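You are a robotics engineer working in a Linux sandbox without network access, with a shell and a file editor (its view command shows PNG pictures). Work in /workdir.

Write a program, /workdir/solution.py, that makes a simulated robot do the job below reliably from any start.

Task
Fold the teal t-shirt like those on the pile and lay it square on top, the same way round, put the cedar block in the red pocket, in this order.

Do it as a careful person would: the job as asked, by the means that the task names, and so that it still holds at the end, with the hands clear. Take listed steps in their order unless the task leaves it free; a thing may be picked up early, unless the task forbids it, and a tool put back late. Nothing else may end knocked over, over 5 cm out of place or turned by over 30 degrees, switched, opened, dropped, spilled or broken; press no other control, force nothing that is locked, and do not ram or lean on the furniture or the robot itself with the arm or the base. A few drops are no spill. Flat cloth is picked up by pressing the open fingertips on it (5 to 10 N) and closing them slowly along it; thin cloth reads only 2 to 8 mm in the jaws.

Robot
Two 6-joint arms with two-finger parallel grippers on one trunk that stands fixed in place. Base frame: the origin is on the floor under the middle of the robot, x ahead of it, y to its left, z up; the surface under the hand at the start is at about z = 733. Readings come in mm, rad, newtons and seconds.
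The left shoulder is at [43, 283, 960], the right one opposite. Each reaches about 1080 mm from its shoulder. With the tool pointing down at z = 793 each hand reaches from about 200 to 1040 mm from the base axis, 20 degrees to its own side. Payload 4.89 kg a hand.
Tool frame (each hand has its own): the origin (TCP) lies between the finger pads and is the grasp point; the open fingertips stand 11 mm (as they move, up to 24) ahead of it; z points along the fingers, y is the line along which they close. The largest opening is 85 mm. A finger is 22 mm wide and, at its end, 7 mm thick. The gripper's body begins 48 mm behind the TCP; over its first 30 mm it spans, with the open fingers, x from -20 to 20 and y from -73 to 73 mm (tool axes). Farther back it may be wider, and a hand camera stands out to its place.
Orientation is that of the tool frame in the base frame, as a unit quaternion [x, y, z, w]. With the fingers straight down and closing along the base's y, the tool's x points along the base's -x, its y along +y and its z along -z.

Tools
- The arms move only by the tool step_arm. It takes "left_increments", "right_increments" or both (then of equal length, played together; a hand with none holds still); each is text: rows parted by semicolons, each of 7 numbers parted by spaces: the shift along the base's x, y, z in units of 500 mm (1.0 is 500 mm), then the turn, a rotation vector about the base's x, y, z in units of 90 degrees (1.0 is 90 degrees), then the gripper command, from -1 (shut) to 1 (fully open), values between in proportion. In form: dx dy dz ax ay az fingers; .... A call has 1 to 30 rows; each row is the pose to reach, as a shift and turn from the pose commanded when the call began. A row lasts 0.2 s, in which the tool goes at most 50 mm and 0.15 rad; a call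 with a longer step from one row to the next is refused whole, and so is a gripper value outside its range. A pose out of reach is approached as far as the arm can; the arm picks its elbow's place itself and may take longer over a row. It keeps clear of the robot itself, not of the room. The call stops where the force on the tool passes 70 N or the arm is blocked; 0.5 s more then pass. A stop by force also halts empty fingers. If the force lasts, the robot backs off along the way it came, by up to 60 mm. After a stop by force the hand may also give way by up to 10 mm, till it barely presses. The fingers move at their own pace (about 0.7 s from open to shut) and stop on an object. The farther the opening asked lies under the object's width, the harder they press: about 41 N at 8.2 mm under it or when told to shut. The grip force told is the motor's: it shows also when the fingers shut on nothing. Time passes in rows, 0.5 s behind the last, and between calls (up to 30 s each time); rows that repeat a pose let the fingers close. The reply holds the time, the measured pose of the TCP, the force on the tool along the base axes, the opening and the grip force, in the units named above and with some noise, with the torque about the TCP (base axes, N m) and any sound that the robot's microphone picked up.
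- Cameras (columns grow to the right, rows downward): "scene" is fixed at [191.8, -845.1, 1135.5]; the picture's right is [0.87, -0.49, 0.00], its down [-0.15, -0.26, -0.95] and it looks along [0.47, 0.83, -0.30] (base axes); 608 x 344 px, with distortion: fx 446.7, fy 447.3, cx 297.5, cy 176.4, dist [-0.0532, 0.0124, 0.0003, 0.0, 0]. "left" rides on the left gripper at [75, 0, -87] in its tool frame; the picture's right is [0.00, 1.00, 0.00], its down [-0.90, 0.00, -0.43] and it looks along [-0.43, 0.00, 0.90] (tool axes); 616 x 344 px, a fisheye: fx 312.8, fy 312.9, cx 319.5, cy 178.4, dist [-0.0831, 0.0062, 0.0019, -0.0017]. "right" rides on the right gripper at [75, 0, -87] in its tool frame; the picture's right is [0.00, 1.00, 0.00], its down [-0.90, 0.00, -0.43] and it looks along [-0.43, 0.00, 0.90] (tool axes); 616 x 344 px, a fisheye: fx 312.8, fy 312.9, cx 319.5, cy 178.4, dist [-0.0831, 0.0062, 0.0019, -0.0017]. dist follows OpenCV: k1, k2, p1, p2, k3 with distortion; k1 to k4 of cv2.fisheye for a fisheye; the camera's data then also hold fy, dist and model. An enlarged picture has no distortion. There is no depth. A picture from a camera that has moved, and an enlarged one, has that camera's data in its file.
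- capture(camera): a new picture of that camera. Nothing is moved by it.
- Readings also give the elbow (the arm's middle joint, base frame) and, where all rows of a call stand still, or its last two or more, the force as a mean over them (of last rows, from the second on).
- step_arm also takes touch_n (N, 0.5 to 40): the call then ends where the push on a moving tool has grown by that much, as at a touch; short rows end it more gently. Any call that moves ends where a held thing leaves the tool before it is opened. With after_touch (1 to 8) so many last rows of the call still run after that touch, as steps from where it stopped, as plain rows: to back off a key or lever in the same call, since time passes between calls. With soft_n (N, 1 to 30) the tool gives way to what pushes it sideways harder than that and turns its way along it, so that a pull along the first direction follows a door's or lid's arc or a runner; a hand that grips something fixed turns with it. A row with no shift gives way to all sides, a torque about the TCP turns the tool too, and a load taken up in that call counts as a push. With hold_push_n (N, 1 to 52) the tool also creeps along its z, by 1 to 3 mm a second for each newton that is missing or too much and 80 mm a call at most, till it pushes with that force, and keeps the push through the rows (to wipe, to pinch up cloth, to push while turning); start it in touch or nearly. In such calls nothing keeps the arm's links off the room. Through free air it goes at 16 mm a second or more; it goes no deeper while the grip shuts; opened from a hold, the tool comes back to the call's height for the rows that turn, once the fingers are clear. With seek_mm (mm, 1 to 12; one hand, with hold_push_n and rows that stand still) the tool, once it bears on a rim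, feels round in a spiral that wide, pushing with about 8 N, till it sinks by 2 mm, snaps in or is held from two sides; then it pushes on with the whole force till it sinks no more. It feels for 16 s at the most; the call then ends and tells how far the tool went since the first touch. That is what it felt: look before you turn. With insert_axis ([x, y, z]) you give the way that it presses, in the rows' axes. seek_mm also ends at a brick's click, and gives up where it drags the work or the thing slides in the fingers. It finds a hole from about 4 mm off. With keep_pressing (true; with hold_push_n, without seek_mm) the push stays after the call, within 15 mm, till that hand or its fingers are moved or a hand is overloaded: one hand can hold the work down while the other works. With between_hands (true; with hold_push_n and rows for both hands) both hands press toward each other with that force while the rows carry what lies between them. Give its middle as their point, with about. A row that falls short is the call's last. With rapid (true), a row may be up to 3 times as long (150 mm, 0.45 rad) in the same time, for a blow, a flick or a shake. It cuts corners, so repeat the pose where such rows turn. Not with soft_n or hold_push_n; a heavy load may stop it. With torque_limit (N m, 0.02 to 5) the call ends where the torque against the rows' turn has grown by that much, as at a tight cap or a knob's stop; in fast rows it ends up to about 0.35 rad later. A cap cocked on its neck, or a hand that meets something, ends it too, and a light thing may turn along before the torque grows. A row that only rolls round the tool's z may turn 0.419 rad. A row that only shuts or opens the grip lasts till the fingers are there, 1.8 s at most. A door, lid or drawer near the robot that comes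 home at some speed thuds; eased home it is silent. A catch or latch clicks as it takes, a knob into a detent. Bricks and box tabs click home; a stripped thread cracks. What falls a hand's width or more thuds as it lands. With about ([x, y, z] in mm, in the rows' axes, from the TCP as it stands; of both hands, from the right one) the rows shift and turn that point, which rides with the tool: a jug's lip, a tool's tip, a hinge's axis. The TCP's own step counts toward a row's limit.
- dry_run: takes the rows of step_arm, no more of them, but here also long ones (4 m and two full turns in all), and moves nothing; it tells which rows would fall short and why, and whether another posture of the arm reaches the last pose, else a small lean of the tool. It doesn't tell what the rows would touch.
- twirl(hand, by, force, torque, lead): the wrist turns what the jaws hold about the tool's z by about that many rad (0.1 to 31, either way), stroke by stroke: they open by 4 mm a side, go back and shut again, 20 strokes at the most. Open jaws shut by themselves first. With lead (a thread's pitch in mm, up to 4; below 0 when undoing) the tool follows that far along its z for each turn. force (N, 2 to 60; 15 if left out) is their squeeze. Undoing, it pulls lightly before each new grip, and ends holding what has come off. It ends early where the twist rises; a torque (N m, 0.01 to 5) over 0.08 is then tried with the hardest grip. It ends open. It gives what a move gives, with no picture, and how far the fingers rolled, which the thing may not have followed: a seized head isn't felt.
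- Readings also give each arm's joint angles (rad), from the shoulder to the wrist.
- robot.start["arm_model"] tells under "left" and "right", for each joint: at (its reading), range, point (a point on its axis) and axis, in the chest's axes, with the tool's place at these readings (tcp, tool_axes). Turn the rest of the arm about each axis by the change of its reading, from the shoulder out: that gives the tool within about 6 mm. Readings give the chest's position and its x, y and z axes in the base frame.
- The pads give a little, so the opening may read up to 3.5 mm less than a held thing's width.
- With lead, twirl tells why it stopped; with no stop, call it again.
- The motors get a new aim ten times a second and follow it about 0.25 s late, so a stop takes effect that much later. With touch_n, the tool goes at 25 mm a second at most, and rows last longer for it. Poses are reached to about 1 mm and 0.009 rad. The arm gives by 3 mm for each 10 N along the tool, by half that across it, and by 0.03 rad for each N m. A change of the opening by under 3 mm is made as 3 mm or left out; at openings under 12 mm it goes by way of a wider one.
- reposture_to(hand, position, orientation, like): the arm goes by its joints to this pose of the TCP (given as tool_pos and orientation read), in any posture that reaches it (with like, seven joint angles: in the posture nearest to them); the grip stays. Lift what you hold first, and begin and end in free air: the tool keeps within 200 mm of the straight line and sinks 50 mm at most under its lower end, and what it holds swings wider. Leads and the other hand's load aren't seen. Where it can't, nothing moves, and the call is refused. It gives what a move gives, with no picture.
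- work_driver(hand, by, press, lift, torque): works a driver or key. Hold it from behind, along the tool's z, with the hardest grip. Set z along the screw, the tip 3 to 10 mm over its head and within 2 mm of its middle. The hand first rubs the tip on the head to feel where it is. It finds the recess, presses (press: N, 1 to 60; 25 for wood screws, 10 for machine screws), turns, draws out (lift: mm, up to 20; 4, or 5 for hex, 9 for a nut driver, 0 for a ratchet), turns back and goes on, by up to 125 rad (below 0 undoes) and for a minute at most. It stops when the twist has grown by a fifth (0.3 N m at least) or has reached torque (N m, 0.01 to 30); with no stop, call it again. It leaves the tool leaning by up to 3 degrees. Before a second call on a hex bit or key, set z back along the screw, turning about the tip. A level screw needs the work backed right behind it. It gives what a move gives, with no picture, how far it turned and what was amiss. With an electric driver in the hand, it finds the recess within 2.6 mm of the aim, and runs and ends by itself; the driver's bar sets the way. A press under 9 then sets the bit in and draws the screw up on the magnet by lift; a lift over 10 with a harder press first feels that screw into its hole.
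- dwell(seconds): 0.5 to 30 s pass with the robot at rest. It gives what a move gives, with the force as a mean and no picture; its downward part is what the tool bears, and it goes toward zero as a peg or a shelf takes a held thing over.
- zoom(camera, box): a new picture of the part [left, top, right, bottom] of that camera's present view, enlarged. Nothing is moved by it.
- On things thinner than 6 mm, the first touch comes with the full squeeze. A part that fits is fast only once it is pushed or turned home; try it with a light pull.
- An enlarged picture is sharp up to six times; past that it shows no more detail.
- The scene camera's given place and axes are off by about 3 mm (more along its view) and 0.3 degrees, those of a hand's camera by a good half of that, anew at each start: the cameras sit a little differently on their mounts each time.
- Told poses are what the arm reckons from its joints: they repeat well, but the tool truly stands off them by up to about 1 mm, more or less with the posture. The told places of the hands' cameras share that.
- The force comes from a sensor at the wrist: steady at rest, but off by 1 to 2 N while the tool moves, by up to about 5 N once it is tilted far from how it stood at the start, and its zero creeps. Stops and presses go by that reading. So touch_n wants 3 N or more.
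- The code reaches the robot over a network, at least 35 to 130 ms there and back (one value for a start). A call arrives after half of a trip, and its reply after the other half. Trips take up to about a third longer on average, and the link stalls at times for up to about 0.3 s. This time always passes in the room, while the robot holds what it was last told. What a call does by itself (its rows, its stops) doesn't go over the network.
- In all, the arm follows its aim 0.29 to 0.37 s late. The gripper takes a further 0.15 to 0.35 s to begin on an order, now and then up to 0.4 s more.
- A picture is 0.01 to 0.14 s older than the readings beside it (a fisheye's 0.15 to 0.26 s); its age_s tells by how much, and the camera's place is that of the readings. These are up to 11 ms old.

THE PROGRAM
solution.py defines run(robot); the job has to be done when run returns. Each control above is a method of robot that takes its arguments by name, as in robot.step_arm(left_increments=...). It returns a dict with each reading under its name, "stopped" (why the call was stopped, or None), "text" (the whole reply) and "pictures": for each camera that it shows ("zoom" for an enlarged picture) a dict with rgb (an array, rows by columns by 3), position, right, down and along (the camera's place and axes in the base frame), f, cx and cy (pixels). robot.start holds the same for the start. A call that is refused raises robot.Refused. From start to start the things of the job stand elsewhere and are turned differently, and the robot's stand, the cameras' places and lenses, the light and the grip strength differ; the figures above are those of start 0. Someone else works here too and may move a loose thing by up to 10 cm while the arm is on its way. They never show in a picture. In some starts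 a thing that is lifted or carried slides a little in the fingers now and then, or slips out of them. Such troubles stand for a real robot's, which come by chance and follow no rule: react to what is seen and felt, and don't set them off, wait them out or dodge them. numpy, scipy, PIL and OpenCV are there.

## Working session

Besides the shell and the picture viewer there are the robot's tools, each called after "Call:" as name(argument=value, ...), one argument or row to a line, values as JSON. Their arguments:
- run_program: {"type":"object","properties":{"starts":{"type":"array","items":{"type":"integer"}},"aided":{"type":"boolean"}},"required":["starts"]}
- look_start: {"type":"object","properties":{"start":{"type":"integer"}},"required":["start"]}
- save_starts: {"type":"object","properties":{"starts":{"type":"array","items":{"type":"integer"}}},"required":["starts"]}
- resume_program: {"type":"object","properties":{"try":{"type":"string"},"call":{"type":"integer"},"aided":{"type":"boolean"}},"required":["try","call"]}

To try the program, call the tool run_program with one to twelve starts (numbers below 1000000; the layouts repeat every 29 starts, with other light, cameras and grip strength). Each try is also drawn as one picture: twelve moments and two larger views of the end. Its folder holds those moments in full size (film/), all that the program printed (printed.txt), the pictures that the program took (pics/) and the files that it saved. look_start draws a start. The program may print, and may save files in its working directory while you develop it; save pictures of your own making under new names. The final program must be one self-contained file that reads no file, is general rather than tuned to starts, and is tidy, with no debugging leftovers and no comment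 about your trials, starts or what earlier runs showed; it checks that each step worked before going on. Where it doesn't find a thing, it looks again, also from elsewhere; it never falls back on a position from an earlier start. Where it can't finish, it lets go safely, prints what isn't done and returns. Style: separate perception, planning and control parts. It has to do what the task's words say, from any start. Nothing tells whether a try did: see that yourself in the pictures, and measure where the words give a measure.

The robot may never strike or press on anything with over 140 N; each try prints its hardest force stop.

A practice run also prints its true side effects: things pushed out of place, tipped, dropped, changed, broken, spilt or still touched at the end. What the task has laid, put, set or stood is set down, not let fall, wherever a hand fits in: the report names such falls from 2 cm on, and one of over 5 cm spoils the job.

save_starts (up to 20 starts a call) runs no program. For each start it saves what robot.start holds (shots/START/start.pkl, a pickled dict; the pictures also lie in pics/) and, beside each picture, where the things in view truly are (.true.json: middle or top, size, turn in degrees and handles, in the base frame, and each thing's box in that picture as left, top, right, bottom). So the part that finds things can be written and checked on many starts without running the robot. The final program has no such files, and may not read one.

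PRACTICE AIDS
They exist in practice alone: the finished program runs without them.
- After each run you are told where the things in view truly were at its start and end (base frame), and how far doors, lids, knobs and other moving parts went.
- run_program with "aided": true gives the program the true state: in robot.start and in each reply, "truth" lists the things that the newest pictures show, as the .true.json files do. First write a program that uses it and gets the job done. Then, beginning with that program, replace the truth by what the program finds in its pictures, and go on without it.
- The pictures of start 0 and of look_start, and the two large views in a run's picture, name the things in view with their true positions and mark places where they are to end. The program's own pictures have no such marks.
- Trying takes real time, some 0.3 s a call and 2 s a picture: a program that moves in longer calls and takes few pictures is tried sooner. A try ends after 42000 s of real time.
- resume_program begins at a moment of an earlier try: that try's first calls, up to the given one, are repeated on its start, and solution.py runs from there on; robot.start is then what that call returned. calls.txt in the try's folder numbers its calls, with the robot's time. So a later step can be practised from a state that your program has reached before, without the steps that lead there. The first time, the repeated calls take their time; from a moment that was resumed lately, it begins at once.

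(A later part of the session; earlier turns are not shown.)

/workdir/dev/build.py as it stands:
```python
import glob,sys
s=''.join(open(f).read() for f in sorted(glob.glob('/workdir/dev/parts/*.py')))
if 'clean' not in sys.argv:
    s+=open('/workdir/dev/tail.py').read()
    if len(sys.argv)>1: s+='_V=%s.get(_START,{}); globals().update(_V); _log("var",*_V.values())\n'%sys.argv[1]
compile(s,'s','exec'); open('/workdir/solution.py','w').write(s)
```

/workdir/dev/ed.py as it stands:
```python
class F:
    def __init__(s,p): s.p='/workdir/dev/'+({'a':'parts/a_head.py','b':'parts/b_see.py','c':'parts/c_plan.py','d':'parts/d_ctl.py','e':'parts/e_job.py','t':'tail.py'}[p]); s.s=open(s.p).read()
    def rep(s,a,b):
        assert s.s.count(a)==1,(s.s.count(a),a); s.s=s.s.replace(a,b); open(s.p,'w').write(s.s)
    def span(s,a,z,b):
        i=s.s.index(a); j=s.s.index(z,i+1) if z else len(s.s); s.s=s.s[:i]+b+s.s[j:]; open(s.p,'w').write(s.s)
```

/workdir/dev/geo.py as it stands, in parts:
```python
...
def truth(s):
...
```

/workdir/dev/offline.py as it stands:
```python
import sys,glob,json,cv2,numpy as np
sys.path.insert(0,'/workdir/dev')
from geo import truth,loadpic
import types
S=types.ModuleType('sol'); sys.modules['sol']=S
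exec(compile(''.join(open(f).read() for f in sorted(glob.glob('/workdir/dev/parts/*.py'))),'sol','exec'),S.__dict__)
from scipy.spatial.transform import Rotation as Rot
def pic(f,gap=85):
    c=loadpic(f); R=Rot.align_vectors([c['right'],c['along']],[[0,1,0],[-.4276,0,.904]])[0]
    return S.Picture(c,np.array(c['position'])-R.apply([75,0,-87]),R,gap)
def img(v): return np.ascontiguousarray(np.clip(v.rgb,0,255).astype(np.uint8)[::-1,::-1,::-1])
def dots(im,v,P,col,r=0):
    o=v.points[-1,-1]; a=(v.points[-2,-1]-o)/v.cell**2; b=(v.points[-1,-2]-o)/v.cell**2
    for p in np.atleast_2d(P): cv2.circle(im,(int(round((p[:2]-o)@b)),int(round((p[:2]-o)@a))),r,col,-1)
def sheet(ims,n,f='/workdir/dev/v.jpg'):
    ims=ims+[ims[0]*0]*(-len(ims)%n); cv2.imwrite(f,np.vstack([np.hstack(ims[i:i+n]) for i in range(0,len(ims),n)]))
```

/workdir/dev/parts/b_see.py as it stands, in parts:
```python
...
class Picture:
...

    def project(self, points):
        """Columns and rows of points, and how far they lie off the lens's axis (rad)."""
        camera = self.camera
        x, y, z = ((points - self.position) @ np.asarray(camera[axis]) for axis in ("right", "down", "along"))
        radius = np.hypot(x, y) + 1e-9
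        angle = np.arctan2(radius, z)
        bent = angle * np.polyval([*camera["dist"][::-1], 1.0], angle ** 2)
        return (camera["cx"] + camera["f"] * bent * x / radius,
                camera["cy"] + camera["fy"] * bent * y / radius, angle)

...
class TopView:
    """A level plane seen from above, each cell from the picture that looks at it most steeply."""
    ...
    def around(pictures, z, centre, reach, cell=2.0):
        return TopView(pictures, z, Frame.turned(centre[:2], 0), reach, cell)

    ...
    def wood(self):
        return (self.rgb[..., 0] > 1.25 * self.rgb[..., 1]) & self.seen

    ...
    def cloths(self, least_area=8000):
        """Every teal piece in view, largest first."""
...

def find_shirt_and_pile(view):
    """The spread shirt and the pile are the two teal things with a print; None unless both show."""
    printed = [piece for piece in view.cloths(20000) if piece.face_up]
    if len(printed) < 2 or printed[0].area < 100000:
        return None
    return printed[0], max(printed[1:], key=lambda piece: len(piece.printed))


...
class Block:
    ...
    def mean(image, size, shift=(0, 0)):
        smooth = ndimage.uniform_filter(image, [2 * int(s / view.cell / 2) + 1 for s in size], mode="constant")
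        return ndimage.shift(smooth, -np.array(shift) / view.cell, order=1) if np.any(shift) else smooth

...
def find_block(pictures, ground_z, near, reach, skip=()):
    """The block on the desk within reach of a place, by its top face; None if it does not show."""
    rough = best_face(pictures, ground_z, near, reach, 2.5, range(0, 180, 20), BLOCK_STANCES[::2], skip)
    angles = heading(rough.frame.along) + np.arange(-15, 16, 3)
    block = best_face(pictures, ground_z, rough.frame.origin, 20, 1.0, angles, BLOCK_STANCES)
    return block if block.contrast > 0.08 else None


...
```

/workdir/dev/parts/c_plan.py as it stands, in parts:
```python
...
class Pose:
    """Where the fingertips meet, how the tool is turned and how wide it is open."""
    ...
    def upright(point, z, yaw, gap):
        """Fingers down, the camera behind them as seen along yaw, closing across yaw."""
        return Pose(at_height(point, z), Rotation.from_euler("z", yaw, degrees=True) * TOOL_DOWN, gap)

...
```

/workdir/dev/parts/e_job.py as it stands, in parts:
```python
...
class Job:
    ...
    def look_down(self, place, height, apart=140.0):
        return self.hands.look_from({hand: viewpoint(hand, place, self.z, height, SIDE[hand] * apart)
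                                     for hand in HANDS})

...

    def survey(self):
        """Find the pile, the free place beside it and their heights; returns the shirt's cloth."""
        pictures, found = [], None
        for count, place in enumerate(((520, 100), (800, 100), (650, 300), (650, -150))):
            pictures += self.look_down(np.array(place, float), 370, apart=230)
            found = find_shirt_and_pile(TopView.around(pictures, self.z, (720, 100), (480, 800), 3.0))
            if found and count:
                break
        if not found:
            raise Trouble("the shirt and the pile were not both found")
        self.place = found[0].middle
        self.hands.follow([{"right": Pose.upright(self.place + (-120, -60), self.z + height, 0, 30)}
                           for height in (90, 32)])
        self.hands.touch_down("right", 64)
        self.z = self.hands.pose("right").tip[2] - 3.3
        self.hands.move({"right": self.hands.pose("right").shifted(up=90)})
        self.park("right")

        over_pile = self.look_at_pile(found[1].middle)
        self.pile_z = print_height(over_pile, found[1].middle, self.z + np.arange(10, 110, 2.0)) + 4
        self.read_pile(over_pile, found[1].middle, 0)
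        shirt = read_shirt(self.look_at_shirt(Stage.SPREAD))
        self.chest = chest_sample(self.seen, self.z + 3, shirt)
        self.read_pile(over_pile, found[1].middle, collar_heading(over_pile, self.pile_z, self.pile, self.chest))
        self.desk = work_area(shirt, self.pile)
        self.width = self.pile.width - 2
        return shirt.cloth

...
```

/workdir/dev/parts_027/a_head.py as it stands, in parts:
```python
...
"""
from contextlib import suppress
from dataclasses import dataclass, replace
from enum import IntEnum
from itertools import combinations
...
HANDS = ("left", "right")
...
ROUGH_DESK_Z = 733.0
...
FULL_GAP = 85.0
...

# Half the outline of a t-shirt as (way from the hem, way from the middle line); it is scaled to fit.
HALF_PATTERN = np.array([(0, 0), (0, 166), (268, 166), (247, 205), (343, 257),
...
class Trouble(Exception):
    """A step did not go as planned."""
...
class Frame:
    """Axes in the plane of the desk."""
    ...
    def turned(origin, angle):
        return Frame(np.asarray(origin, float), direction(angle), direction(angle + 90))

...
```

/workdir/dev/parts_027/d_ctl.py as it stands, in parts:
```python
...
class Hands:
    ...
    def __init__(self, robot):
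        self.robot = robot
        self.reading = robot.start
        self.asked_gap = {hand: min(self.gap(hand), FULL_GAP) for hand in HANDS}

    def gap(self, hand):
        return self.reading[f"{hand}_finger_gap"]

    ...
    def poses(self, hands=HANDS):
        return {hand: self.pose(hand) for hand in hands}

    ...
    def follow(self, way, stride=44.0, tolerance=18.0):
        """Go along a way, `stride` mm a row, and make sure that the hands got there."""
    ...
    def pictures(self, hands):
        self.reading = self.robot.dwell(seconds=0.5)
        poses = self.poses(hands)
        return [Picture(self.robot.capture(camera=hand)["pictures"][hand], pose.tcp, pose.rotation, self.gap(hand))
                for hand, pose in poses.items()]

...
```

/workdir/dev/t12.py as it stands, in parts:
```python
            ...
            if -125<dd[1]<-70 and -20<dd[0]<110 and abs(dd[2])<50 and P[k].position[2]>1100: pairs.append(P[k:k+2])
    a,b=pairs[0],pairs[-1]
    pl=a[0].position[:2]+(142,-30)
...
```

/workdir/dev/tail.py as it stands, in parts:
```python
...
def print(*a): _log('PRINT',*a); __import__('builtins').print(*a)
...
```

Call:
save_starts(
  starts=[2020,2021,2022,2023,2024,2025,2026,2027,2028,2029,2030,2031,2032,2033,2034,2035,2036,2037,2038,2039],
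)

```text
shots/2020: start.pkl, pics/000_scene.true.json, pics/000_right.true.json, pics/000_left.true.json
shots/2021: start.pkl, pics/000_scene.true.json, pics/000_right.true.json, pics/000_left.true.json
shots/2022: start.pkl, pics/000_scene.true.json, pics/000_right.true.json, pics/000_left.true.json
shots/2023: start.pkl, pics/000_scene.true.json, pics/000_right.true.json, pics/000_left.true.json
shots/2024: start.pkl, pics/000_scene.true.json, pics/000_right.true.json, pics/000_left.true.json
shots/2025: start.pkl, pics/000_scene.true.json, pics/000_right.true.json, pics/000_left.true.json
shots/2026: start.pkl, pics/000_scene.true.json, pics/000_right.true.json, pics/000_left.true.json
shots/2027: start.pkl, pics/000_scene.true.json, pics/000_right.true.json, pics/000_left.true.json
shots/2028: start.pkl, pics/000_scene.true.json, pics/000_right.true.json, pics/000_left.true.json
shots/2029: start.pkl, pics/000_scene.true.json, pics/000_right.true.json, pics/000_left.true.json
shots/2030: start.pkl, pics/000_scene.true.json, pics/000_right.true.json, pics/000_left.true.json
shots/2031: start.pkl, pics/000_scene.true.json, pics/000_right.true.json, pics/000_left.true.json
shots/2032: start.pkl, pics/000_scene.true.json, pics/000_right.true.json, pics/000_left.true.json
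shots/2033: start.pkl, pics/000_scene.true.json, pics/000_right.true.json, pics/000_left.true.json
shots/2034: start.pkl, pics/000_scene.true.json, pics/000_right.true.json, pics/000_left.true.json
shots/2035: start.pkl, pics/000_scene.true.json, pics/000_right.true.json, pics/000_left.true.json
shots/2036: start.pkl, pics/000_scene.true.json, pics/000_right.true.json, pics/000_left.true.json
shots/2037: start.pkl, pics/000_scene.true.json, pics/000_right.true.json, pics/000_left.true.json
shots/2038: start.pkl, pics/000_scene.true.json, pics/000_right.true.json, pics/000_left.true.json
shots/2039: start.pkl, pics/000_scene.true.json, pics/000_right.true.json, pics/000_left.true.json
```

Call:
save_starts(
  starts=[2040,2041,2042,2043,2044,2045,2046,2047,2048,2049,2050,2051,2052,2053,2054,2055,2056,2057,2058,2059],
)

```text
shots/2040: start.pkl, pics/000_scene.true.json, pics/000_right.true.json, pics/000_left.true.json
shots/2041: start.pkl, pics/000_scene.true.json, pics/000_right.true.json, pics/000_left.true.json
shots/2042: start.pkl, pics/000_scene.true.json, pics/000_right.true.json, pics/000_left.true.json
shots/2043: start.pkl, pics/000_scene.true.json, pics/000_right.true.json, pics/000_left.true.json
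shots/2044: start.pkl, pics/000_scene.true.json, pics/000_right.true.json, pics/000_left.true.json
shots/2045: start.pkl, pics/000_scene.true.json, pics/000_right.true.json, pics/000_left.true.json
shots/2046: start.pkl, pics/000_scene.true.json, pics/000_right.true.json, pics/000_left.true.json
shots/2047: start.pkl, pics/000_scene.true.json, pics/000_right.true.json, pics/000_left.true.json
shots/2048: start.pkl, pics/000_scene.true.json, pics/000_right.true.json, pics/000_left.true.json
shots/2049: start.pkl, pics/000_scene.true.json, pics/000_right.true.json, pics/000_left.true.json
shots/2050: start.pkl, pics/000_scene.true.json, pics/000_right.true.json, pics/000_left.true.json
shots/2051: start.pkl, pics/000_scene.true.json, pics/000_right.true.json, pics/000_left.true.json
shots/2052: start.pkl, pics/000_scene.true.json, pics/000_right.true.json, pics/000_left.true.json
shots/2053: start.pkl, pics/000_scene.true.json, pics/000_right.true.json, pics/000_left.true.json
shots/2054: start.pkl, pics/000_scene.true.json, pics/000_right.true.json, pics/000_left.true.json
shots/2055: start.pkl, pics/000_scene.true.json, pics/000_right.true.json, pics/000_left.true.json
shots/2056: start.pkl, pics/000_scene.true.json, pics/000_right.true.json, pics/000_left.true.json
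shots/2057: start.pkl, pics/000_scene.true.json, pics/000_right.true.json, pics/000_left.true.json
shots/2058: start.pkl, pics/000_scene.true.json, pics/000_right.true.json, pics/000_left.true.json
shots/2059: start.pkl, pics/000_scene.true.json, pics/000_right.true.json, pics/000_left.true.json
```

Call:
save_starts(
  starts=[2060,2061,2062,2063,2064,2065,2066,2067,2068,2069,2070,2071,2072,2073,2074,2075,2076,2077,2078,2079],
)

```text
shots/2060: start.pkl, pics/000_scene.true.json, pics/000_right.true.json, pics/000_left.true.json
shots/2061: start.pkl, pics/000_scene.true.json, pics/000_right.true.json, pics/000_left.true.json
shots/2062: start.pkl, pics/000_scene.true.json, pics/000_right.true.json, pics/000_left.true.json
shots/2063: start.pkl, pics/000_scene.true.json, pics/000_right.true.json, pics/000_left.true.json
shots/2064: start.pkl, pics/000_scene.true.json, pics/000_right.true.json, pics/000_left.true.json
shots/2065: start.pkl, pics/000_scene.true.json, pics/000_right.true.json, pics/000_left.true.json
shots/2066: start.pkl, pics/000_scene.true.json, pics/000_right.true.json, pics/000_left.true.json
shots/2067: start.pkl, pics/000_scene.true.json, pics/000_right.true.json, pics/000_left.true.json
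shots/2068: start.pkl, pics/000_scene.true.json, pics/000_right.true.json, pics/000_left.true.json
shots/2069: start.pkl, pics/000_scene.true.json, pics/000_right.true.json, pics/000_left.true.json
shots/2070: start.pkl, pics/000_scene.true.json, pics/000_right.true.json, pics/000_left.true.json
shots/2071: start.pkl, pics/000_scene.true.json, pics/000_right.true.json, pics/000_left.true.json
shots/2072: start.pkl, pics/000_scene.true.json, pics/000_right.true.json, pics/000_left.true.json
shots/2073: start.pkl, pics/000_scene.true.json, pics/000_right.true.json, pics/000_left.true.json
shots/2074: start.pkl, pics/000_scene.true.json, pics/000_right.true.json, pics/000_left.true.json
shots/2075: start.pkl, pics/000_scene.true.json, pics/000_right.true.json, pics/000_left.true.json
shots/2076: start.pkl, pics/000_scene.true.json, pics/000_right.true.json, pics/000_left.true.json
shots/2077: start.pkl, pics/000_scene.true.json, pics/000_right.true.json, pics/000_left.true.json
shots/2078: start.pkl, pics/000_scene.true.json, pics/000_right.true.json, pics/000_left.true.json
shots/2079: start.pkl, pics/000_scene.true.json, pics/000_right.true.json, pics/000_left.true.json
```

Call:
save_starts(
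  starts=[2080,2081,2082,2083,2084,2085,2086,2087,2088,2089,2090,2091,2092,2093,2094,2095,2096,2097,2098,2099],
)

```text
shots/2080: start.pkl, pics/000_scene.true.json, pics/000_right.true.json, pics/000_left.true.json
shots/2081: start.pkl, pics/000_scene.true.json, pics/000_right.true.json, pics/000_left.true.json
shots/2082: start.pkl, pics/000_scene.true.json, pics/000_right.true.json, pics/000_left.true.json
shots/2083: start.pkl, pics/000_scene.true.json, pics/000_right.true.json, pics/000_left.true.json
shots/2084: start.pkl, pics/000_scene.true.json, pics/000_right.true.json, pics/000_left.true.json
shots/2085: start.pkl, pics/000_scene.true.json, pics/000_right.true.json, pics/000_left.true.json
shots/2086: start.pkl, pics/000_scene.true.json, pics/000_right.true.json, pics/000_left.true.json
shots/2087: start.pkl, pics/000_scene.true.json, pics/000_right.true.json, pics/000_left.true.json
shots/2088: start.pkl, pics/000_scene.true.json, pics/000_right.true.json, pics/000_left.true.json
shots/2089: start.pkl, pics/000_scene.true.json, pics/000_right.true.json, pics/000_left.true.json
shots/2090: start.pkl, pics/000_scene.true.json, pics/000_right.true.json, pics/000_left.true.json
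shots/2091: start.pkl, pics/000_scene.true.json, pics/000_right.true.json, pics/000_left.true.json
shots/2092: start.pkl, pics/000_scene.true.json, pics/000_right.true.json, pics/000_left.true.json
shots/2093: start.pkl, pics/000_scene.true.json, pics/000_right.true.json, pics/000_left.true.json
shots/2094: start.pkl, pics/000_scene.true.json, pics/000_right.true.json, pics/000_left.true.json
shots/2095: start.pkl, pics/000_scene.true.json, pics/000_right.true.json, pics/000_left.true.json
shots/2096: start.pkl, pics/000_scene.true.json, pics/000_right.true.json, pics/000_left.true.json
shots/2097: start.pkl, pics/000_scene.true.json, pics/000_right.true.json, pics/000_left.true.json
shots/2098: start.pkl, pics/000_scene.true.json, pics/000_right.true.json, pics/000_left.true.json
shots/2099: start.pkl, pics/000_scene.true.json, pics/000_right.true.json, pics/000_left.true.json
```

Call:
save_starts(
  starts=[2100,2101,2102,2103,2104,2105,2106,2107,2108,2109,2110,2111,2112,2113,2114,2115,2116,2117,2118,2119],
)

```text
shots/2100: start.pkl, pics/000_scene.true.json, pics/000_right.true.json, pics/000_left.true.json
shots/2101: start.pkl, pics/000_scene.true.json, pics/000_right.true.json, pics/000_left.true.json
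shots/2102: start.pkl, pics/000_scene.true.json, pics/000_right.true.json, pics/000_left.true.json
shots/2103: start.pkl, pics/000_scene.true.json, pics/000_right.true.json, pics/000_left.true.json
shots/2104: start.pkl, pics/000_scene.true.json, pics/000_right.true.json, pics/000_left.true.json
shots/2105: start.pkl, pics/000_scene.true.json, pics/000_right.true.json, pics/000_left.true.json
shots/2106: start.pkl, pics/000_scene.true.json, pics/000_right.true.json, pics/000_left.true.json
shots/2107: start.pkl, pics/000_scene.true.json, pics/000_right.true.json, pics/000_left.true.json
shots/2108: start.pkl, pics/000_scene.true.json, pics/000_right.true.json, pics/000_left.true.json
shots/2109: start.pkl, pics/000_scene.true.json, pics/000_right.true.json, pics/000_left.true.json
shots/2110: start.pkl, pics/000_scene.true.json, pics/000_right.true.json, pics/000_left.true.json
shots/2111: start.pkl, pics/000_scene.true.json, pics/000_right.true.json, pics/000_left.true.json
shots/2112: start.pkl, pics/000_scene.true.json, pics/000_right.true.json, pics/000_left.true.json
shots/2113: start.pkl, pics/000_scene.true.json, pics/000_right.true.json, pics/000_left.true.json
shots/2114: start.pkl, pics/000_scene.true.json, pics/000_right.true.json, pics/000_left.true.json
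shots/2115: start.pkl, pics/000_scene.true.json, pics/000_right.true.json, pics/000_left.true.json
shots/2116: start.pkl, pics/000_scene.true.json, pics/000_right.true.json, pics/000_left.true.json
shots/2117: start.pkl, pics/000_scene.true.json, pics/000_right.true.json, pics/000_left.true.json
shots/2118: start.pkl, pics/000_scene.true.json, pics/000_right.true.json, pics/000_left.true.json
shots/2119: start.pkl, pics/000_scene.true.json, pics/000_right.true.json, pics/000_left.true.json
```

Call:
save_starts(
  starts=[2120,2121,2122,2123,2124,2125,2126,2127,2128,2129,2130,2131,2132,2133,2134,2135,2136,2137,2138,2139],
)

```text
shots/2120: start.pkl, pics/000_scene.true.json, pics/000_right.true.json, pics/000_left.true.json
shots/2121: start.pkl, pics/000_scene.true.json, pics/000_right.true.json, pics/000_left.true.json
shots/2122: start.pkl, pics/000_scene.true.json, pics/000_right.true.json, pics/000_left.true.json
shots/2123: start.pkl, pics/000_scene.true.json, pics/000_right.true.json, pics/000_left.true.json
shots/2124: start.pkl, pics/000_scene.true.json, pics/000_right.true.json, pics/000_left.true.json
shots/2125: start.pkl, pics/000_scene.true.json, pics/000_right.true.json, pics/000_left.true.json
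shots/2126: start.pkl, pics/000_scene.true.json, pics/000_right.true.json, pics/000_left.true.json
shots/2127: start.pkl, pics/000_scene.true.json, pics/000_right.true.json, pics/000_left.true.json
shots/2128: start.pkl, pics/000_scene.true.json, pics/000_right.true.json, pics/000_left.true.json
shots/2129: start.pkl, pics/000_scene.true.json, pics/000_right.true.json, pics/000_left.true.json
shots/2130: start.pkl, pics/000_scene.true.json, pics/000_right.true.json, pics/000_left.true.json
shots/2131: start.pkl, pics/000_scene.true.json, pics/000_right.true.json, pics/000_left.true.json
shots/2132: start.pkl, pics/000_scene.true.json, pics/000_right.true.json, pics/000_left.true.json
shots/2133: start.pkl, pics/000_scene.true.json, pics/000_right.true.json, pics/000_left.true.json
shots/2134: start.pkl, pics/000_scene.true.json, pics/000_right.true.json, pics/000_left.true.json
shots/2135: start.pkl, pics/000_scene.true.json, pics/000_right.true.json, pics/000_left.true.json
shots/2136: start.pkl, pics/000_scene.true.json, pics/000_right.true.json, pics/000_left.true.json
shots/2137: start.pkl, pics/000_scene.true.json, pics/000_right.true.json, pics/000_left.true.json
shots/2138: start.pkl, pics/000_scene.true.json, pics/000_right.true.json, pics/000_left.true.json
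shots/2139: start.pkl, pics/000_scene.true.json, pics/000_right.true.json, pics/000_left.true.json
```

Call:
save_starts(
  starts=[2140,2141,2142,2143,2144,2145,2146,2147,2148,2149,2150,2151,2152,2153,2154,2155,2156,2157,2158,2159],
)

```text
shots/2140: start.pkl, pics/000_scene.true.json, pics/000_right.true.json, pics/000_left.true.json
shots/2141: start.pkl, pics/000_scene.true.json, pics/000_right.true.json, pics/000_left.true.json
shots/2142: start.pkl, pics/000_scene.true.json, pics/000_right.true.json, pics/000_left.true.json
shots/2143: start.pkl, pics/000_scene.true.json, pics/000_right.true.json, pics/000_left.true.json
shots/2144: start.pkl, pics/000_scene.true.json, pics/000_right.true.json, pics/000_left.true.json
shots/2145: start.pkl, pics/000_scene.true.json, pics/000_right.true.json, pics/000_left.true.json
shots/2146: start.pkl, pics/000_scene.true.json, pics/000_right.true.json, pics/000_left.true.json
shots/2147: start.pkl, pics/000_scene.true.json, pics/000_right.true.json, pics/000_left.true.json
shots/2148: start.pkl, pics/000_scene.true.json, pics/000_right.true.json, pics/000_left.true.json
shots/2149: start.pkl, pics/000_scene.true.json, pics/000_right.true.json, pics/000_left.true.json
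shots/2150: start.pkl, pics/000_scene.true.json, pics/000_right.true.json, pics/000_left.true.json
shots/2151: start.pkl, pics/000_scene.true.json, pics/000_right.true.json, pics/000_left.true.json
shots/2152: start.pkl, pics/000_scene.true.json, pics/000_right.true.json, pics/000_left.true.json
shots/2153: start.pkl, pics/000_scene.true.json, pics/000_right.true.json, pics/000_left.true.json
shots/2154: start.pkl, pics/000_scene.true.json, pics/000_right.true.json, pics/000_left.true.json
shots/2155: start.pkl, pics/000_scene.true.json, pics/000_right.true.json, pics/000_left.true.json
shots/2156: start.pkl, pics/000_scene.true.json, pics/000_right.true.json, pics/000_left.true.json
shots/2157: start.pkl, pics/000_scene.true.json, pics/000_right.true.json, pics/000_left.true.json
shots/2158: start.pkl, pics/000_scene.true.json, pics/000_right.true.json, pics/000_left.true.json
shots/2159: start.pkl, pics/000_scene.true.json, pics/000_right.true.json, pics/000_left.true.json
```

Call:
save_starts(
  starts=[2160,2161,2162,2163,2164,2165,2166,2167,2168,2169,2170,2171,2172,2173,2174,2175,2176,2177,2178,2179],
)

```text
shots/2160: start.pkl, pics/000_scene.true.json, pics/000_right.true.json, pics/000_left.true.json
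shots/2161: start.pkl, pics/000_scene.true.json, pics/000_right.true.json, pics/000_left.true.json
shots/2162: start.pkl, pics/000_scene.true.json, pics/000_right.true.json, pics/000_left.true.json
shots/2163: start.pkl, pics/000_scene.true.json, pics/000_right.true.json, pics/000_left.true.json
shots/2164: start.pkl, pics/000_scene.true.json, pics/000_right.true.json, pics/000_left.true.json
shots/2165: start.pkl, pics/000_scene.true.json, pics/000_right.true.json, pics/000_left.true.json
shots/2166: start.pkl, pics/000_scene.true.json, pics/000_right.true.json, pics/000_left.true.json
shots/2167: start.pkl, pics/000_scene.true.json, pics/000_right.true.json, pics/000_left.true.json
shots/2168: start.pkl, pics/000_scene.true.json, pics/000_right.true.json, pics/000_left.true.json
shots/2169: start.pkl, pics/000_scene.true.json, pics/000_right.true.json, pics/000_left.true.json
shots/2170: start.pkl, pics/000_scene.true.json, pics/000_right.true.json, pics/000_left.true.json
shots/2171: start.pkl, pics/000_scene.true.json, pics/000_right.true.json, pics/000_left.true.json
shots/2172: start.pkl, pics/000_scene.true.json, pics/000_right.true.json, pics/000_left.true.json
shots/2173: start.pkl, pics/000_scene.true.json, pics/000_right.true.json, pics/000_left.true.json
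shots/2174: start.pkl, pics/000_scene.true.json, pics/000_right.true.json, pics/000_left.true.json
shots/2175: start.pkl, pics/000_scene.true.json, pics/000_right.true.json, pics/000_left.true.json
shots/2176: start.pkl, pics/000_scene.true.json, pics/000_right.true.json, pics/000_left.true.json
shots/2177: start.pkl, pics/000_scene.true.json, pics/000_right.true.json, pics/000_left.true.json
shots/2178: start.pkl, pics/000_scene.true.json, pics/000_right.true.json, pics/000_left.true.json
shots/2179: start.pkl, pics/000_scene.true.json, pics/000_right.true.json, pics/000_left.true.json
```

Call:
save_starts(
  starts=[2180,2181,2182,2183,2184,2185,2186,2187,2188,2189,2190,2191,2192,2193,2194,2195,2196,2197,2198,2199],
)

```text
shots/2180: start.pkl, pics/000_scene.true.json, pics/000_right.true.json, pics/000_left.true.json
shots/2181: start.pkl, pics/000_scene.true.json, pics/000_right.true.json, pics/000_left.true.json
shots/2182: start.pkl, pics/000_scene.true.json, pics/000_right.true.json, pics/000_left.true.json
shots/2183: start.pkl, pics/000_scene.true.json, pics/000_right.true.json, pics/000_left.true.json
shots/2184: start.pkl, pics/000_scene.true.json, pics/000_right.true.json, pics/000_left.true.json
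shots/2185: start.pkl, pics/000_scene.true.json, pics/000_right.true.json, pics/000_left.true.json
shots/2186: start.pkl, pics/000_scene.true.json, pics/000_right.true.json, pics/000_left.true.json
shots/2187: start.pkl, pics/000_scene.true.json, pics/000_right.true.json, pics/000_left.true.json
shots/2188: start.pkl, pics/000_scene.true.json, pics/000_right.true.json, pics/000_left.true.json
shots/2189: start.pkl, pics/000_scene.true.json, pics/000_right.true.json, pics/000_left.true.json
shots/2190: start.pkl, pics/000_scene.true.json, pics/000_right.true.json, pics/000_left.true.json
shots/2191: start.pkl, pics/000_scene.true.json, pics/000_right.true.json, pics/000_left.true.json
shots/2192: start.pkl, pics/000_scene.true.json, pics/000_right.true.json, pics/000_left.true.json
shots/2193: start.pkl, pics/000_scene.true.json, pics/000_right.true.json, pics/000_left.true.json
shots/2194: start.pkl, pics/000_scene.true.json, pics/000_right.true.json, pics/000_left.true.json
shots/2195: start.pkl, pics/000_scene.true.json, pics/000_right.true.json, pics/000_left.true.json
shots/2196: start.pkl, pics/000_scene.true.json, pics/000_right.true.json, pics/000_left.true.json
shots/2197: start.pkl, pics/000_scene.true.json, pics/000_right.true.json, pics/000_left.true.json
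shots/2198: start.pkl, pics/000_scene.true.json, pics/000_right.true.json, pics/000_left.true.json
shots/2199: start.pkl, pics/000_scene.true.json, pics/000_right.true.json, pics/000_left.true.json
```

```bash
cd /workdir/dev; cat > t30.py <<'E'
from offline import *
import pickle
from scipy import ndimage
np.set_printoptions(precision=2,suppress=True,linewidth=170)
def chroma(c): c=np.asarray(c,float)+.5; return np.log([c[0]/c[1],c[2]/c[1]])
rows=[];keys=[]
for s in range(2000,2200):
    T=truth(s); c=np.array(T['teal t-shirt']['centre']); B=T.get('cedar block'); K=T.get('red pocket')
    for h in ('left','right'):
        p=pic(f'/workdir/shots/{s}/pics/000_{h}.png')
        m=np.zeros(p.clear.shape,bool); m[310:340,95:175]=1; m[310:340,465:545]=1
        fing=np.median(cv2.blur(p.rgb,(5,5))[m],0)
        v=S.TopView.around([p],c[2],c,140); sh=np.median(v.rgb[v.seen],0) if v.seen.sum()>500 else np.full(3,np.nan)
        g=p.rgb[...,1]; hf=g-cv2.GaussianBlur(g,(0,0),1.2); ok=(p.clear>0)&(g>8)
        noise=np.median(abs(hf[ok]))/np.median(g[ok])*100
        d1=abs(cv2.GaussianBlur(g,(0,0),.7)-cv2.GaussianBlur(g,(0,0),1.4)); d2=abs(cv2.GaussianBlur(g,(0,0),2)-cv2.GaussianBlur(g,(0,0),4)); sharp=np.percentile(d1,99)/np.percentile(d2,99)
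        bl=wd=pk=np.full(3,np.nan)
        if B:
            b=np.array(B['centre']); v=S.TopView.around([p],b[2]+14,b,6,1.)
            if v.seen.all():
                bl=v.rgb.mean((0,1)); v=S.TopView.around([p],b[2]-14,b,50); x=v.rgb[v.seen]; r=np.log((x[:,0]+1)/(x[:,1]+1)); wd=np.median(x[r>np.percentile(r,40)],0)
        if K:
            b=np.array(K.get('centre',K.get('top'))); v=S.TopView.around([p],b[2],b,14,1.)
            if v.seen.all(): pk=v.rgb.mean((0,1))
        rows.append(np.r_[chroma(fing),chroma(sh),sh[1],noise,sharp,chroma(bl)[0]-chroma(wd)[0],np.log(bl[0]/wd[0]),chroma(wd)[0]-chroma(sh)[0],chroma(pk)[0]-chroma(sh)[0]]); keys.append((s,h[0]))
A=np.array(rows); names='fing_r fing_b sh_r sh_b sh_g noise sharp bl-wd_red bl/wd wd-sh pk-sh'.split()
for i,n in enumerate(names):
    ok=np.flatnonzero(~np.isnan(A[:,i])); o=ok[np.argsort(A[ok,i])]
    print(n,len(ok),np.percentile(A[ok,i],[0,2,10,50,90,98,100]),['%d%s'%keys[k] for k in o[:4]],['%d%s'%keys[k] for k in o[-4:]])
pickle.dump((keys,A),open('cast2.pkl','wb'))
E
python3 t30.py
```

```text
fing_r 400 [-0.03  0.03  0.07  0.14  0.23  0.28  0.36] ['2138r', '2077r', '2082l', '2061l'] ['2114r', '2102l', '2097r', '2017l']
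fing_b 400 [-0.58 -0.41 -0.34 -0.25 -0.16 -0.11 -0.03] ['2095l', '2033l', '2017l', '2072l'] ['2158r', '2065r', '2024r', '2006r']
sh_r 398 [-0.56 -0.49 -0.44 -0.36 -0.28 -0.21 -0.04] ['2164l', '2173l', '2158l', '2131r'] ['2191r', '2098r', '2097r', '2182r']
sh_b 398 [-0.28 -0.2  -0.16 -0.09 -0.02  0.03  0.07] ['2040l', '2072l', '2123r', '2087r'] ['2073r', '2193l', '2102l', '2126r']
sh_g 398 [ 41.99  68.61  74.38  89.41 111.3  126.87 177.69] ['2079l', '2009l', '2009r', '2088l'] ['2124r', '2077r', '2005r', '2111r']
noise 400 [0.78 0.95 1.1  1.5  2.19 2.5  2.99] ['2135l', '2136l', '2048l', '2058l'] ['2134l', '2091r', '2186r', '2042r']
sharp 400 [0.45 0.49 0.53 0.66 0.79 0.85 0.91] ['2172r', '2136l', '2133r', '2194r'] ['2002l', '2036l', '2063r', '2184l']
bl-wd_red 213 [-0.28 -0.15 -0.07  0.09  0.17  0.22  0.27] ['2161l', '2003l', '2137l', '2176l'] ['2138r', '2139r', '2085r', '2102r']
bl/wd 213 [-0.13  0.09  0.23  0.33  0.44  0.55  0.69] ['2003l', '2051l', '2105l', '2146l'] ['2188l', '2156l', '2093l', '2161l']
wd-sh 212 [0.75 0.83 0.91 1.01 1.11 1.16 1.22] ['2005l', '2139l', '2195l', '2138r'] ['2053r', '2006r', '2147l', '2072l']
pk-sh 131 [1.13 1.17 1.21 1.33 1.48 1.57 1.71] ['2076l', '2155l', '2119r', '2104r'] ['2009l', '2016l', '2164l', '2168l']
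```

```bash
cd /workdir/dev; cat > t31.py <<'E'
from offline import *
import pickle
keys,A=pickle.load(open('cast2.pkl','rb'))
r=[(round(A[k,7],2),keys[k][0]) for k in range(len(A)) if keys[k][1]=='r' and not np.isnan(A[k,7])]; print(len(r),[(float(a),b) for a,b in sorted(r)[:14]])
r=[(round(A[k,8],2),keys[k][0]) for k in range(len(A)) if keys[k][1]=='r' and not np.isnan(A[k,7])]; print([(float(a),b) for a,b in sorted(r)[:8]])
ims=[]
for k in '2079l 2111r 2182r 2017l 2095l 2042r 2172r 2005r 2164l'.split()+['%dr'%s for _,s in sorted([(A[k,7],keys[k][0]) for k in range(len(A)) if keys[k][1]=='r' and not np.isnan(A[k,7])])[:3]]:
    im=cv2.imread('/workdir/shots/%s/pics/000_%s.png'%(k[:4],'left' if k[4]=='l' else 'right')); im=cv2.resize(im,None,fx=.75,fy=.75,interpolation=cv2.INTER_AREA); cv2.putText(im,k,(3,20),0,.6,(0,255,255),2); ims.append(im)
sheet(ims,3)
E
python3 t31.py
```

```text
124 [(-0.02, 2072), (-0.01, 2196), (0.02, 2080), (0.02, 2082), (0.02, 2129), (0.02, 2192), (0.03, 2002), (0.03, 2057), (0.03, 2137), (0.03, 2194), (0.04, 2018), (0.04, 2130), (0.04, 2141), (0.06, 2054)]
[(0.09, 2130), (0.12, 2036), (0.14, 2160), (0.15, 2014), (0.16, 2172), (0.18, 2048), (0.2, 2179), (0.21, 2073)]
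```

View /workdir/dev/v.jpg

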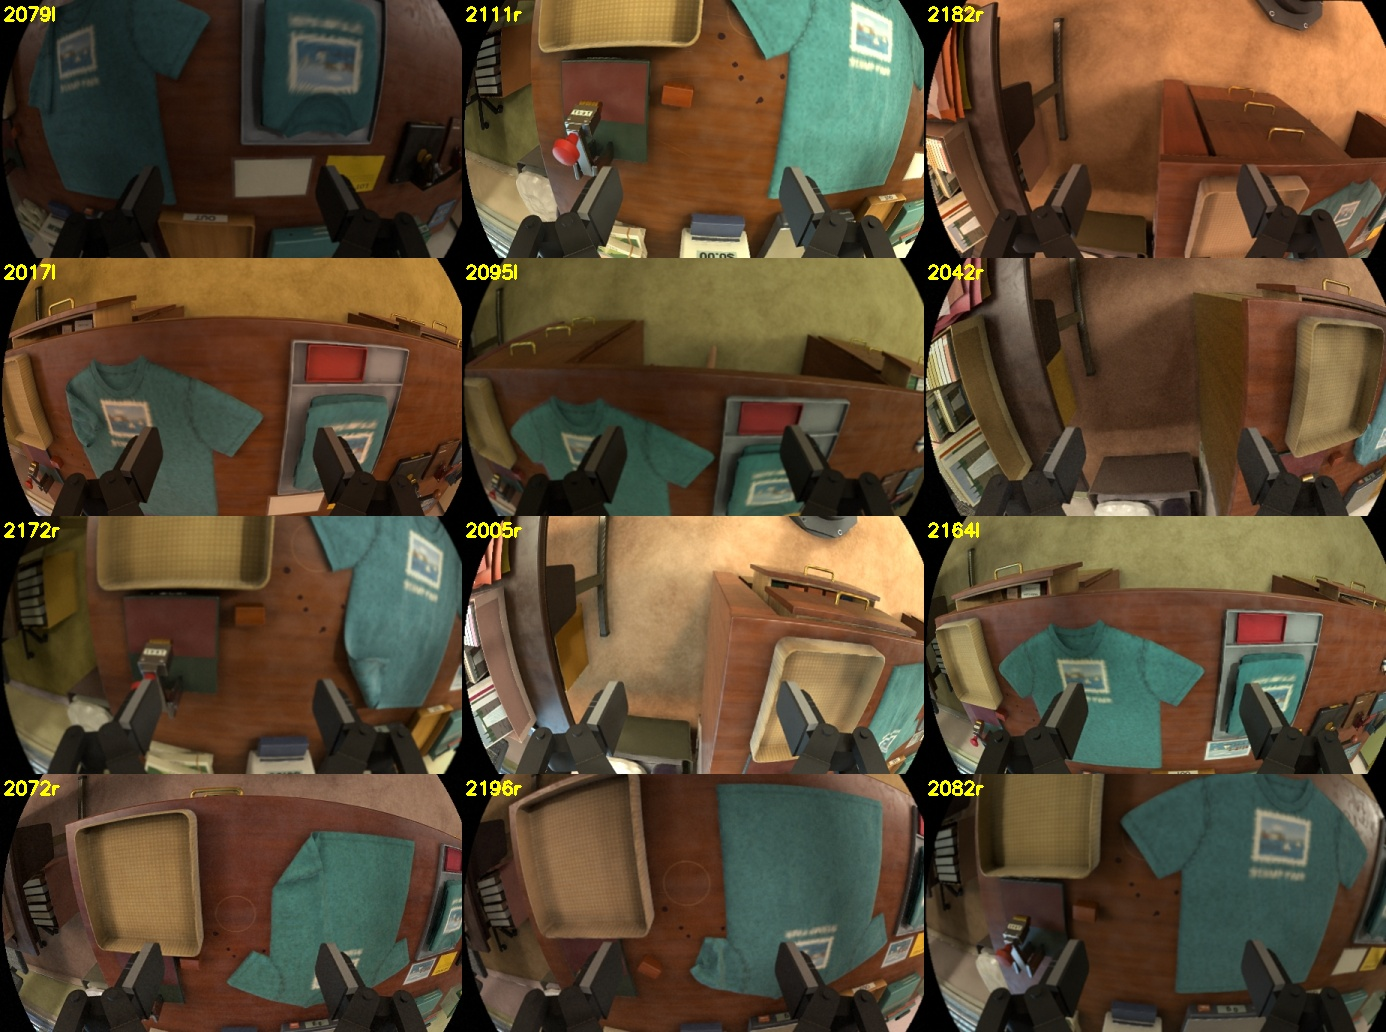

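```bash
cd /workdir/dev; cat > e32.py <<'E'
from ed import F
f=F('a')
f.rep('''from contextlib import suppress
''','''from contextlib import suppress
from copy import copy
''')
f.rep('''# Half the outline of''','''TEAL = np.float32([57, 89, 81])  # the cloth, as a camera without a colour cast shows it
# Half the outline of''')
f=F('b')
f.rep('''    def project(self, points):''','''    def balanced(self, gains):
        picture = copy(self)
        picture.rgb = self.rgb * gains
        return picture

    def project(self, points):''')
f.rep('''def find_shirt_and_pile(view):
    """The spread shirt and the pile are the two teal things with a print; None unless both show."""
    printed = [piece for piece in view.cloths(20000) if piece.face_up]
''','''def overview(pictures):
    return TopView.around(pictures, ROUGH_DESK_Z, (720, 100), (480, 800), 3.0)


def colour_gains(pictures):
    """What takes the cast out of one camera's pictures; the least red thing that they show is the cloth."""
    view = overview(pictures)
    colours = cv2.blur(view.rgb, (5, 5))[ndimage.binary_erosion(view.seen, iterations=3)]
    colours = colours[colours[:, 1] > 0.6 * np.median(colours[:, 1])]
    redness = colours[:, 0] / colours[:, 1]
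    return TEAL / np.median(colours[redness < np.percentile(redness, 8)], axis=0)


def find_shirt_and_pile(pictures):
    """The spread shirt and the pile are the two teal things with a print; None unless both show."""
    printed = [piece for piece in overview(pictures).cloths(20000) if piece.face_up]
''')
f=F('d')
f.rep('''        self.asked_gap = {hand: min(self.gap(hand), FULL_GAP) for hand in HANDS}
''','''        self.asked_gap = {hand: min(self.gap(hand), FULL_GAP) for hand in HANDS}
        self.colour_gains = {hand: 1 for hand in HANDS}
''')
f.rep('''pose.tcp, pose.rotation, self.gap(hand))
                for hand, pose in poses.items()]''','''pose.tcp, pose.rotation, self.gap(hand))
                .balanced(self.colour_gains[hand]) for hand, pose in poses.items()]''')
f=F('e')
f.span('    def survey(self):','        self.hands.follow([{"right": Pose.upright(self.place + (-120','''    def look_around(self):
        """Where the shirt and the pile are. On the way, both cameras are set to show the same colours."""
        own = {hand: [] for hand in HANDS}
        for count, place in enumerate(((520, 100), (800, 100), (650, 300), (650, -150))):
            for hand, picture in zip(HANDS, self.look_down(np.array(place, float), 370, apart=230)):
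                own[hand].append(picture)
            gains = {hand: colour_gains(own[hand]) for hand in HANDS}
            found = find_shirt_and_pile([picture.balanced(gains[hand]) for hand in HANDS for picture in own[hand]])
            if found and count:
                self.hands.colour_gains = gains
                return [cloth.middle for cloth in found]
        raise Trouble("the shirt and the pile were not both found")

    def survey(self):
        """Find the pile, the free place beside it and their heights; returns the shirt's cloth."""
        self.place, pile_place = self.look_around()
''')
import re
s=open('parts/e_job.py').read().replace('found[1].middle','pile_place'); open('parts/e_job.py','w').write(s)
E
python3 e32.py; grep -n -A24 'def survey' parts/e_job.py
cat > t32.py <<'E'
from offline import *
import pickle
np.set_printoptions(precision=2,suppress=True,linewidth=170)
seen,out=pickle.load(open('cast.pkl','rb')); G={}; R=[]
for s,d in seen.items():
    fs={'left':['003_left','008_left'],'right':['004_right','009_right']}
    P={h:[pic(d+'/pics/'+n+'.png') for n in fs[h]] for h in fs}
    g={h:S.colour_gains(P[h]) for h in P}; G[s]=g
    found=S.find_shirt_and_pile([p.balanced(g[h]) for h in P for p in P[h]]); T=truth(s%29)
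    if not found: print('NOT',s); continue
    e=np.linalg.norm(found[0].middle-T['teal t-shirt']['centre'][:2])
    if e>25: print(s,e)
    for k,h in enumerate(P): R.append(np.r_[np.log(g[h][[0,2]]/g[h][1]),g[h][1],out[s][k][2:6]+np.tile(np.log(g[h][[0,2]]/g[h][1]),2),found[1].area/1000,len(found[0].printed)*9/1000])
print(np.percentile(R,[0,5,50,95,100],axis=0)); print(G[595]); pickle.dump(G,open('gains.pkl','wb'))
E
python3 t32.py
```

```text
93:    def survey(self):
94-        """Find the pile, the free place beside it and their heights; returns the shirt's cloth."""
95-        self.place, pile_place = self.look_around()
96-        self.hands.follow([{"right": Pose.upright(self.place + (-120, -60), self.z + height, 0, 30)}
97-                           for height in (90, 32)])
98-        self.hands.touch_down("right", 64)
99-        self.z = self.hands.pose("right").tip[2] - 3.3
100-        self.hands.move({"right": self.hands.pose("right").shifted(up=90)})
101-        self.park("right")
102-
103-        over_pile = self.look_at_pile(pile_place)
104-        self.pile_z = print_height(over_pile, pile_place, self.z + np.arange(10, 110, 2.0)) + 4
105-        self.read_pile(over_pile, pile_place, 0)
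106-        shirt = read_shirt(self.look_at_shirt(Stage.SPREAD))
107-        self.chest = chest_sample(self.seen, self.z + 3, shirt)
108-        self.read_pile(over_pile, pile_place, collar_heading(over_pile, self.pile_z, self.pile, self.chest))
109-        self.desk = work_area(shirt, self.pile)
110-        self.width = self.pile.width - 2
111-        return shirt.cloth
112-
113-    def read_pile(self, pictures, place, collar):
114-        view = TopView.around(pictures, self.pile_z - 12, place, 260)
115-        self.pile = read_rectangle(cloth_near(view, place).points, collar)
116-
117-    # Folding
[[-0.41 -0.17  0.65 -0.45 -0.14  0.36 -1.3  40.05  4.94]
 [-0.12 -0.11  0.74 -0.44 -0.12  0.46 -1.02 40.55  5.53]
 [-0.01 -0.02  1.   -0.43 -0.1   0.58 -0.62 42.27  8.75]
 [ 0.09  0.08  1.28 -0.4  -0.09  0.7  -0.38 45.97  9.97]
 [ 0.25  0.15  1.65 -0.39 -0.08  0.8  -0.27 46.65 10.3 ]]
{'left': array([0.9 , 1.  , 1.05], dtype=float32), 'right': array([0.55, 0.83, 0.95], dtype=float32)}
```

```bash
cd /workdir/dev; cat > t33.py <<'E'
from offline import *
import pickle
from scipy import ndimage
np.set_printoptions(precision=2,suppress=True,linewidth=170)
keys,A=pickle.load(open('cast2.pkl','rb')); R=[];K=[]
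for (s,h),a in zip(keys,A):
    B=truth(s).get('cedar block')
    if not B or np.isnan(a[2]): continue
    p=pic('/workdir/shots/%d/pics/000_%s.png'%(s,'left' if h=='l' else 'right')); b=np.array(B['centre'])
    ray=p.position-b
    if ray[2]/np.linalg.norm(ray)<0.85: continue
    p=p.balanced(np.float32(89/a[4]*np.exp([-.38-a[2],0,-.1-a[3]])))
    ang=[v for k,v in B.items() if 'turn' in k or 'yaw' in k][0]
    v=S.TopView([p],b[2]+14,S.Frame.turned(b[:2],ang+90),60,1.0)
    if not v.seen[30:-30,36:-36].all(): continue
    red,green,blue=np.moveaxis(np.log(v.rgb+3),2,0); wood=(red-green>.2)&v.seen; F=np.s_[60-16:60+17,60-10:60+11]
    wr=(red-green)[10:-10,10:-10][wood[10:-10,10:-10]].mean(); wb=(green-blue)[10:-10,10:-10][wood[10:-10,10:-10]].mean()
    f=S.find_block([p],b[2]-14,b[:2]+(20,20),260)
    R.append([(red-green)[F].mean()-wr,(red-green)[F].mean(),(green-blue)[F].mean(),(green-blue)[F].mean()-wb,(1.5*red-.5*green)[F].std(),f.contrast if f else 0,np.linalg.norm(f.frame.origin-b[:2]) if f else 999]); K.append('%d%s'%(s,h))
    if R[-1][-1]>8: print(K[-1],np.array(R[-1]))
R=np.array(R); print(len(R)); print(np.percentile(R,[0,2,5,50,95,100],axis=0)); print([K[k] for k in np.argsort(R[:,0])[:5]],[K[k] for k in np.argsort(R[:,5])[:5]])
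E
python3 t33.py
```

```text
42
[[ 0.07  0.57  0.24 -0.22  0.03  0.18  1.32]
 [ 0.09  0.59  0.28 -0.15  0.04  0.2   1.76]
 [ 0.09  0.6   0.36 -0.12  0.04  0.22  2.15]
 [ 0.15  0.69  0.6   0.02  0.07  0.3   4.15]
 [ 0.21  0.85  1.05  0.41  0.13  0.39  6.58]
 [ 0.28  0.86  1.27  0.47  0.15  0.45  7.81]]
['2018r', '2174r', '2067r', '2159r', '2016r'] ['2022r', '2018r', '2014r', '2105r', '2059r']
```

```bash
cd /workdir; python3 dev/build.py clean; python3 -c "import solution"; awk 'length>120' solution.py; cd dev; sed -i 's/^    a,b=pairs\[0\],pairs\[-1\]/    if len(pairs)<3: continue\n    a,b=pairs[0],pairs[-1]/' t12.py; python3 t12.py 029 | grep -v '^   '
```

```text
018 size -4 +4 turn 1.3 off [-0.  2.] past pile [12.  9.  4.  4.] past own [14.  5.  6.  3.] dz 18.0
020 size -3 -1 turn -2.4 off [-3. -2.] past pile [9. 3. 3. 4.] past own [12.  2.  2.  2.] dz 14.0
585 size +3 +0 turn 0.0 off [-0. -1.] past pile [10.  3.  4.  4.] past own [8. 4. 3. 3.] dz 14.0
587 size -2 -5 turn 0.0 off [-3. -4.] past pile [ 2. -4.  4.  6.] past own [6. 3. 2. 5.] dz 18.0
589 size +11 +5 turn -2.1 off [3. 6.] past pile [15. 13.  5. -0.] past own [8. 2. 3. 2.] dz 20.0
591 size +0 +8 turn 0.8 off [-2. -4.] past pile [ 9.  4.  4. 12.] past own [9. 3. 2. 4.] dz 14.0
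592 size +7 +4 turn 3.4 off [3. 1.] past pile [15.  8.  6.  7.] past own [7. 4. 5. 3.] dz 14.0
594 size -4 +2 turn 1.5 off [-6. -2.] past pile [1. 4. 8. 8.] past own [8. 6. 4. 3.] dz 16.0
596 size +4 +7 turn -0.2 off [ -0. -10.] past pile [ 8. -3.  5. 17.] past own [7. 4. 2. 3.] dz 22.0
597 size -3 +1 turn -1.4 off [-3.  1.] past pile [4. 6. 4. 2.] past own [8. 5. 3. 5.] dz 16.0
599 size +0 +1 turn 3.3 off [ 1. -2.] past pile [10.  4.  5. 11.] past own [8. 2. 7. 4.] dz 16.0
[-2.45454545 -0.18181818  0.         -2.54545455] [8.19493897 9.18316822 4.84298931 1.23315091]
```

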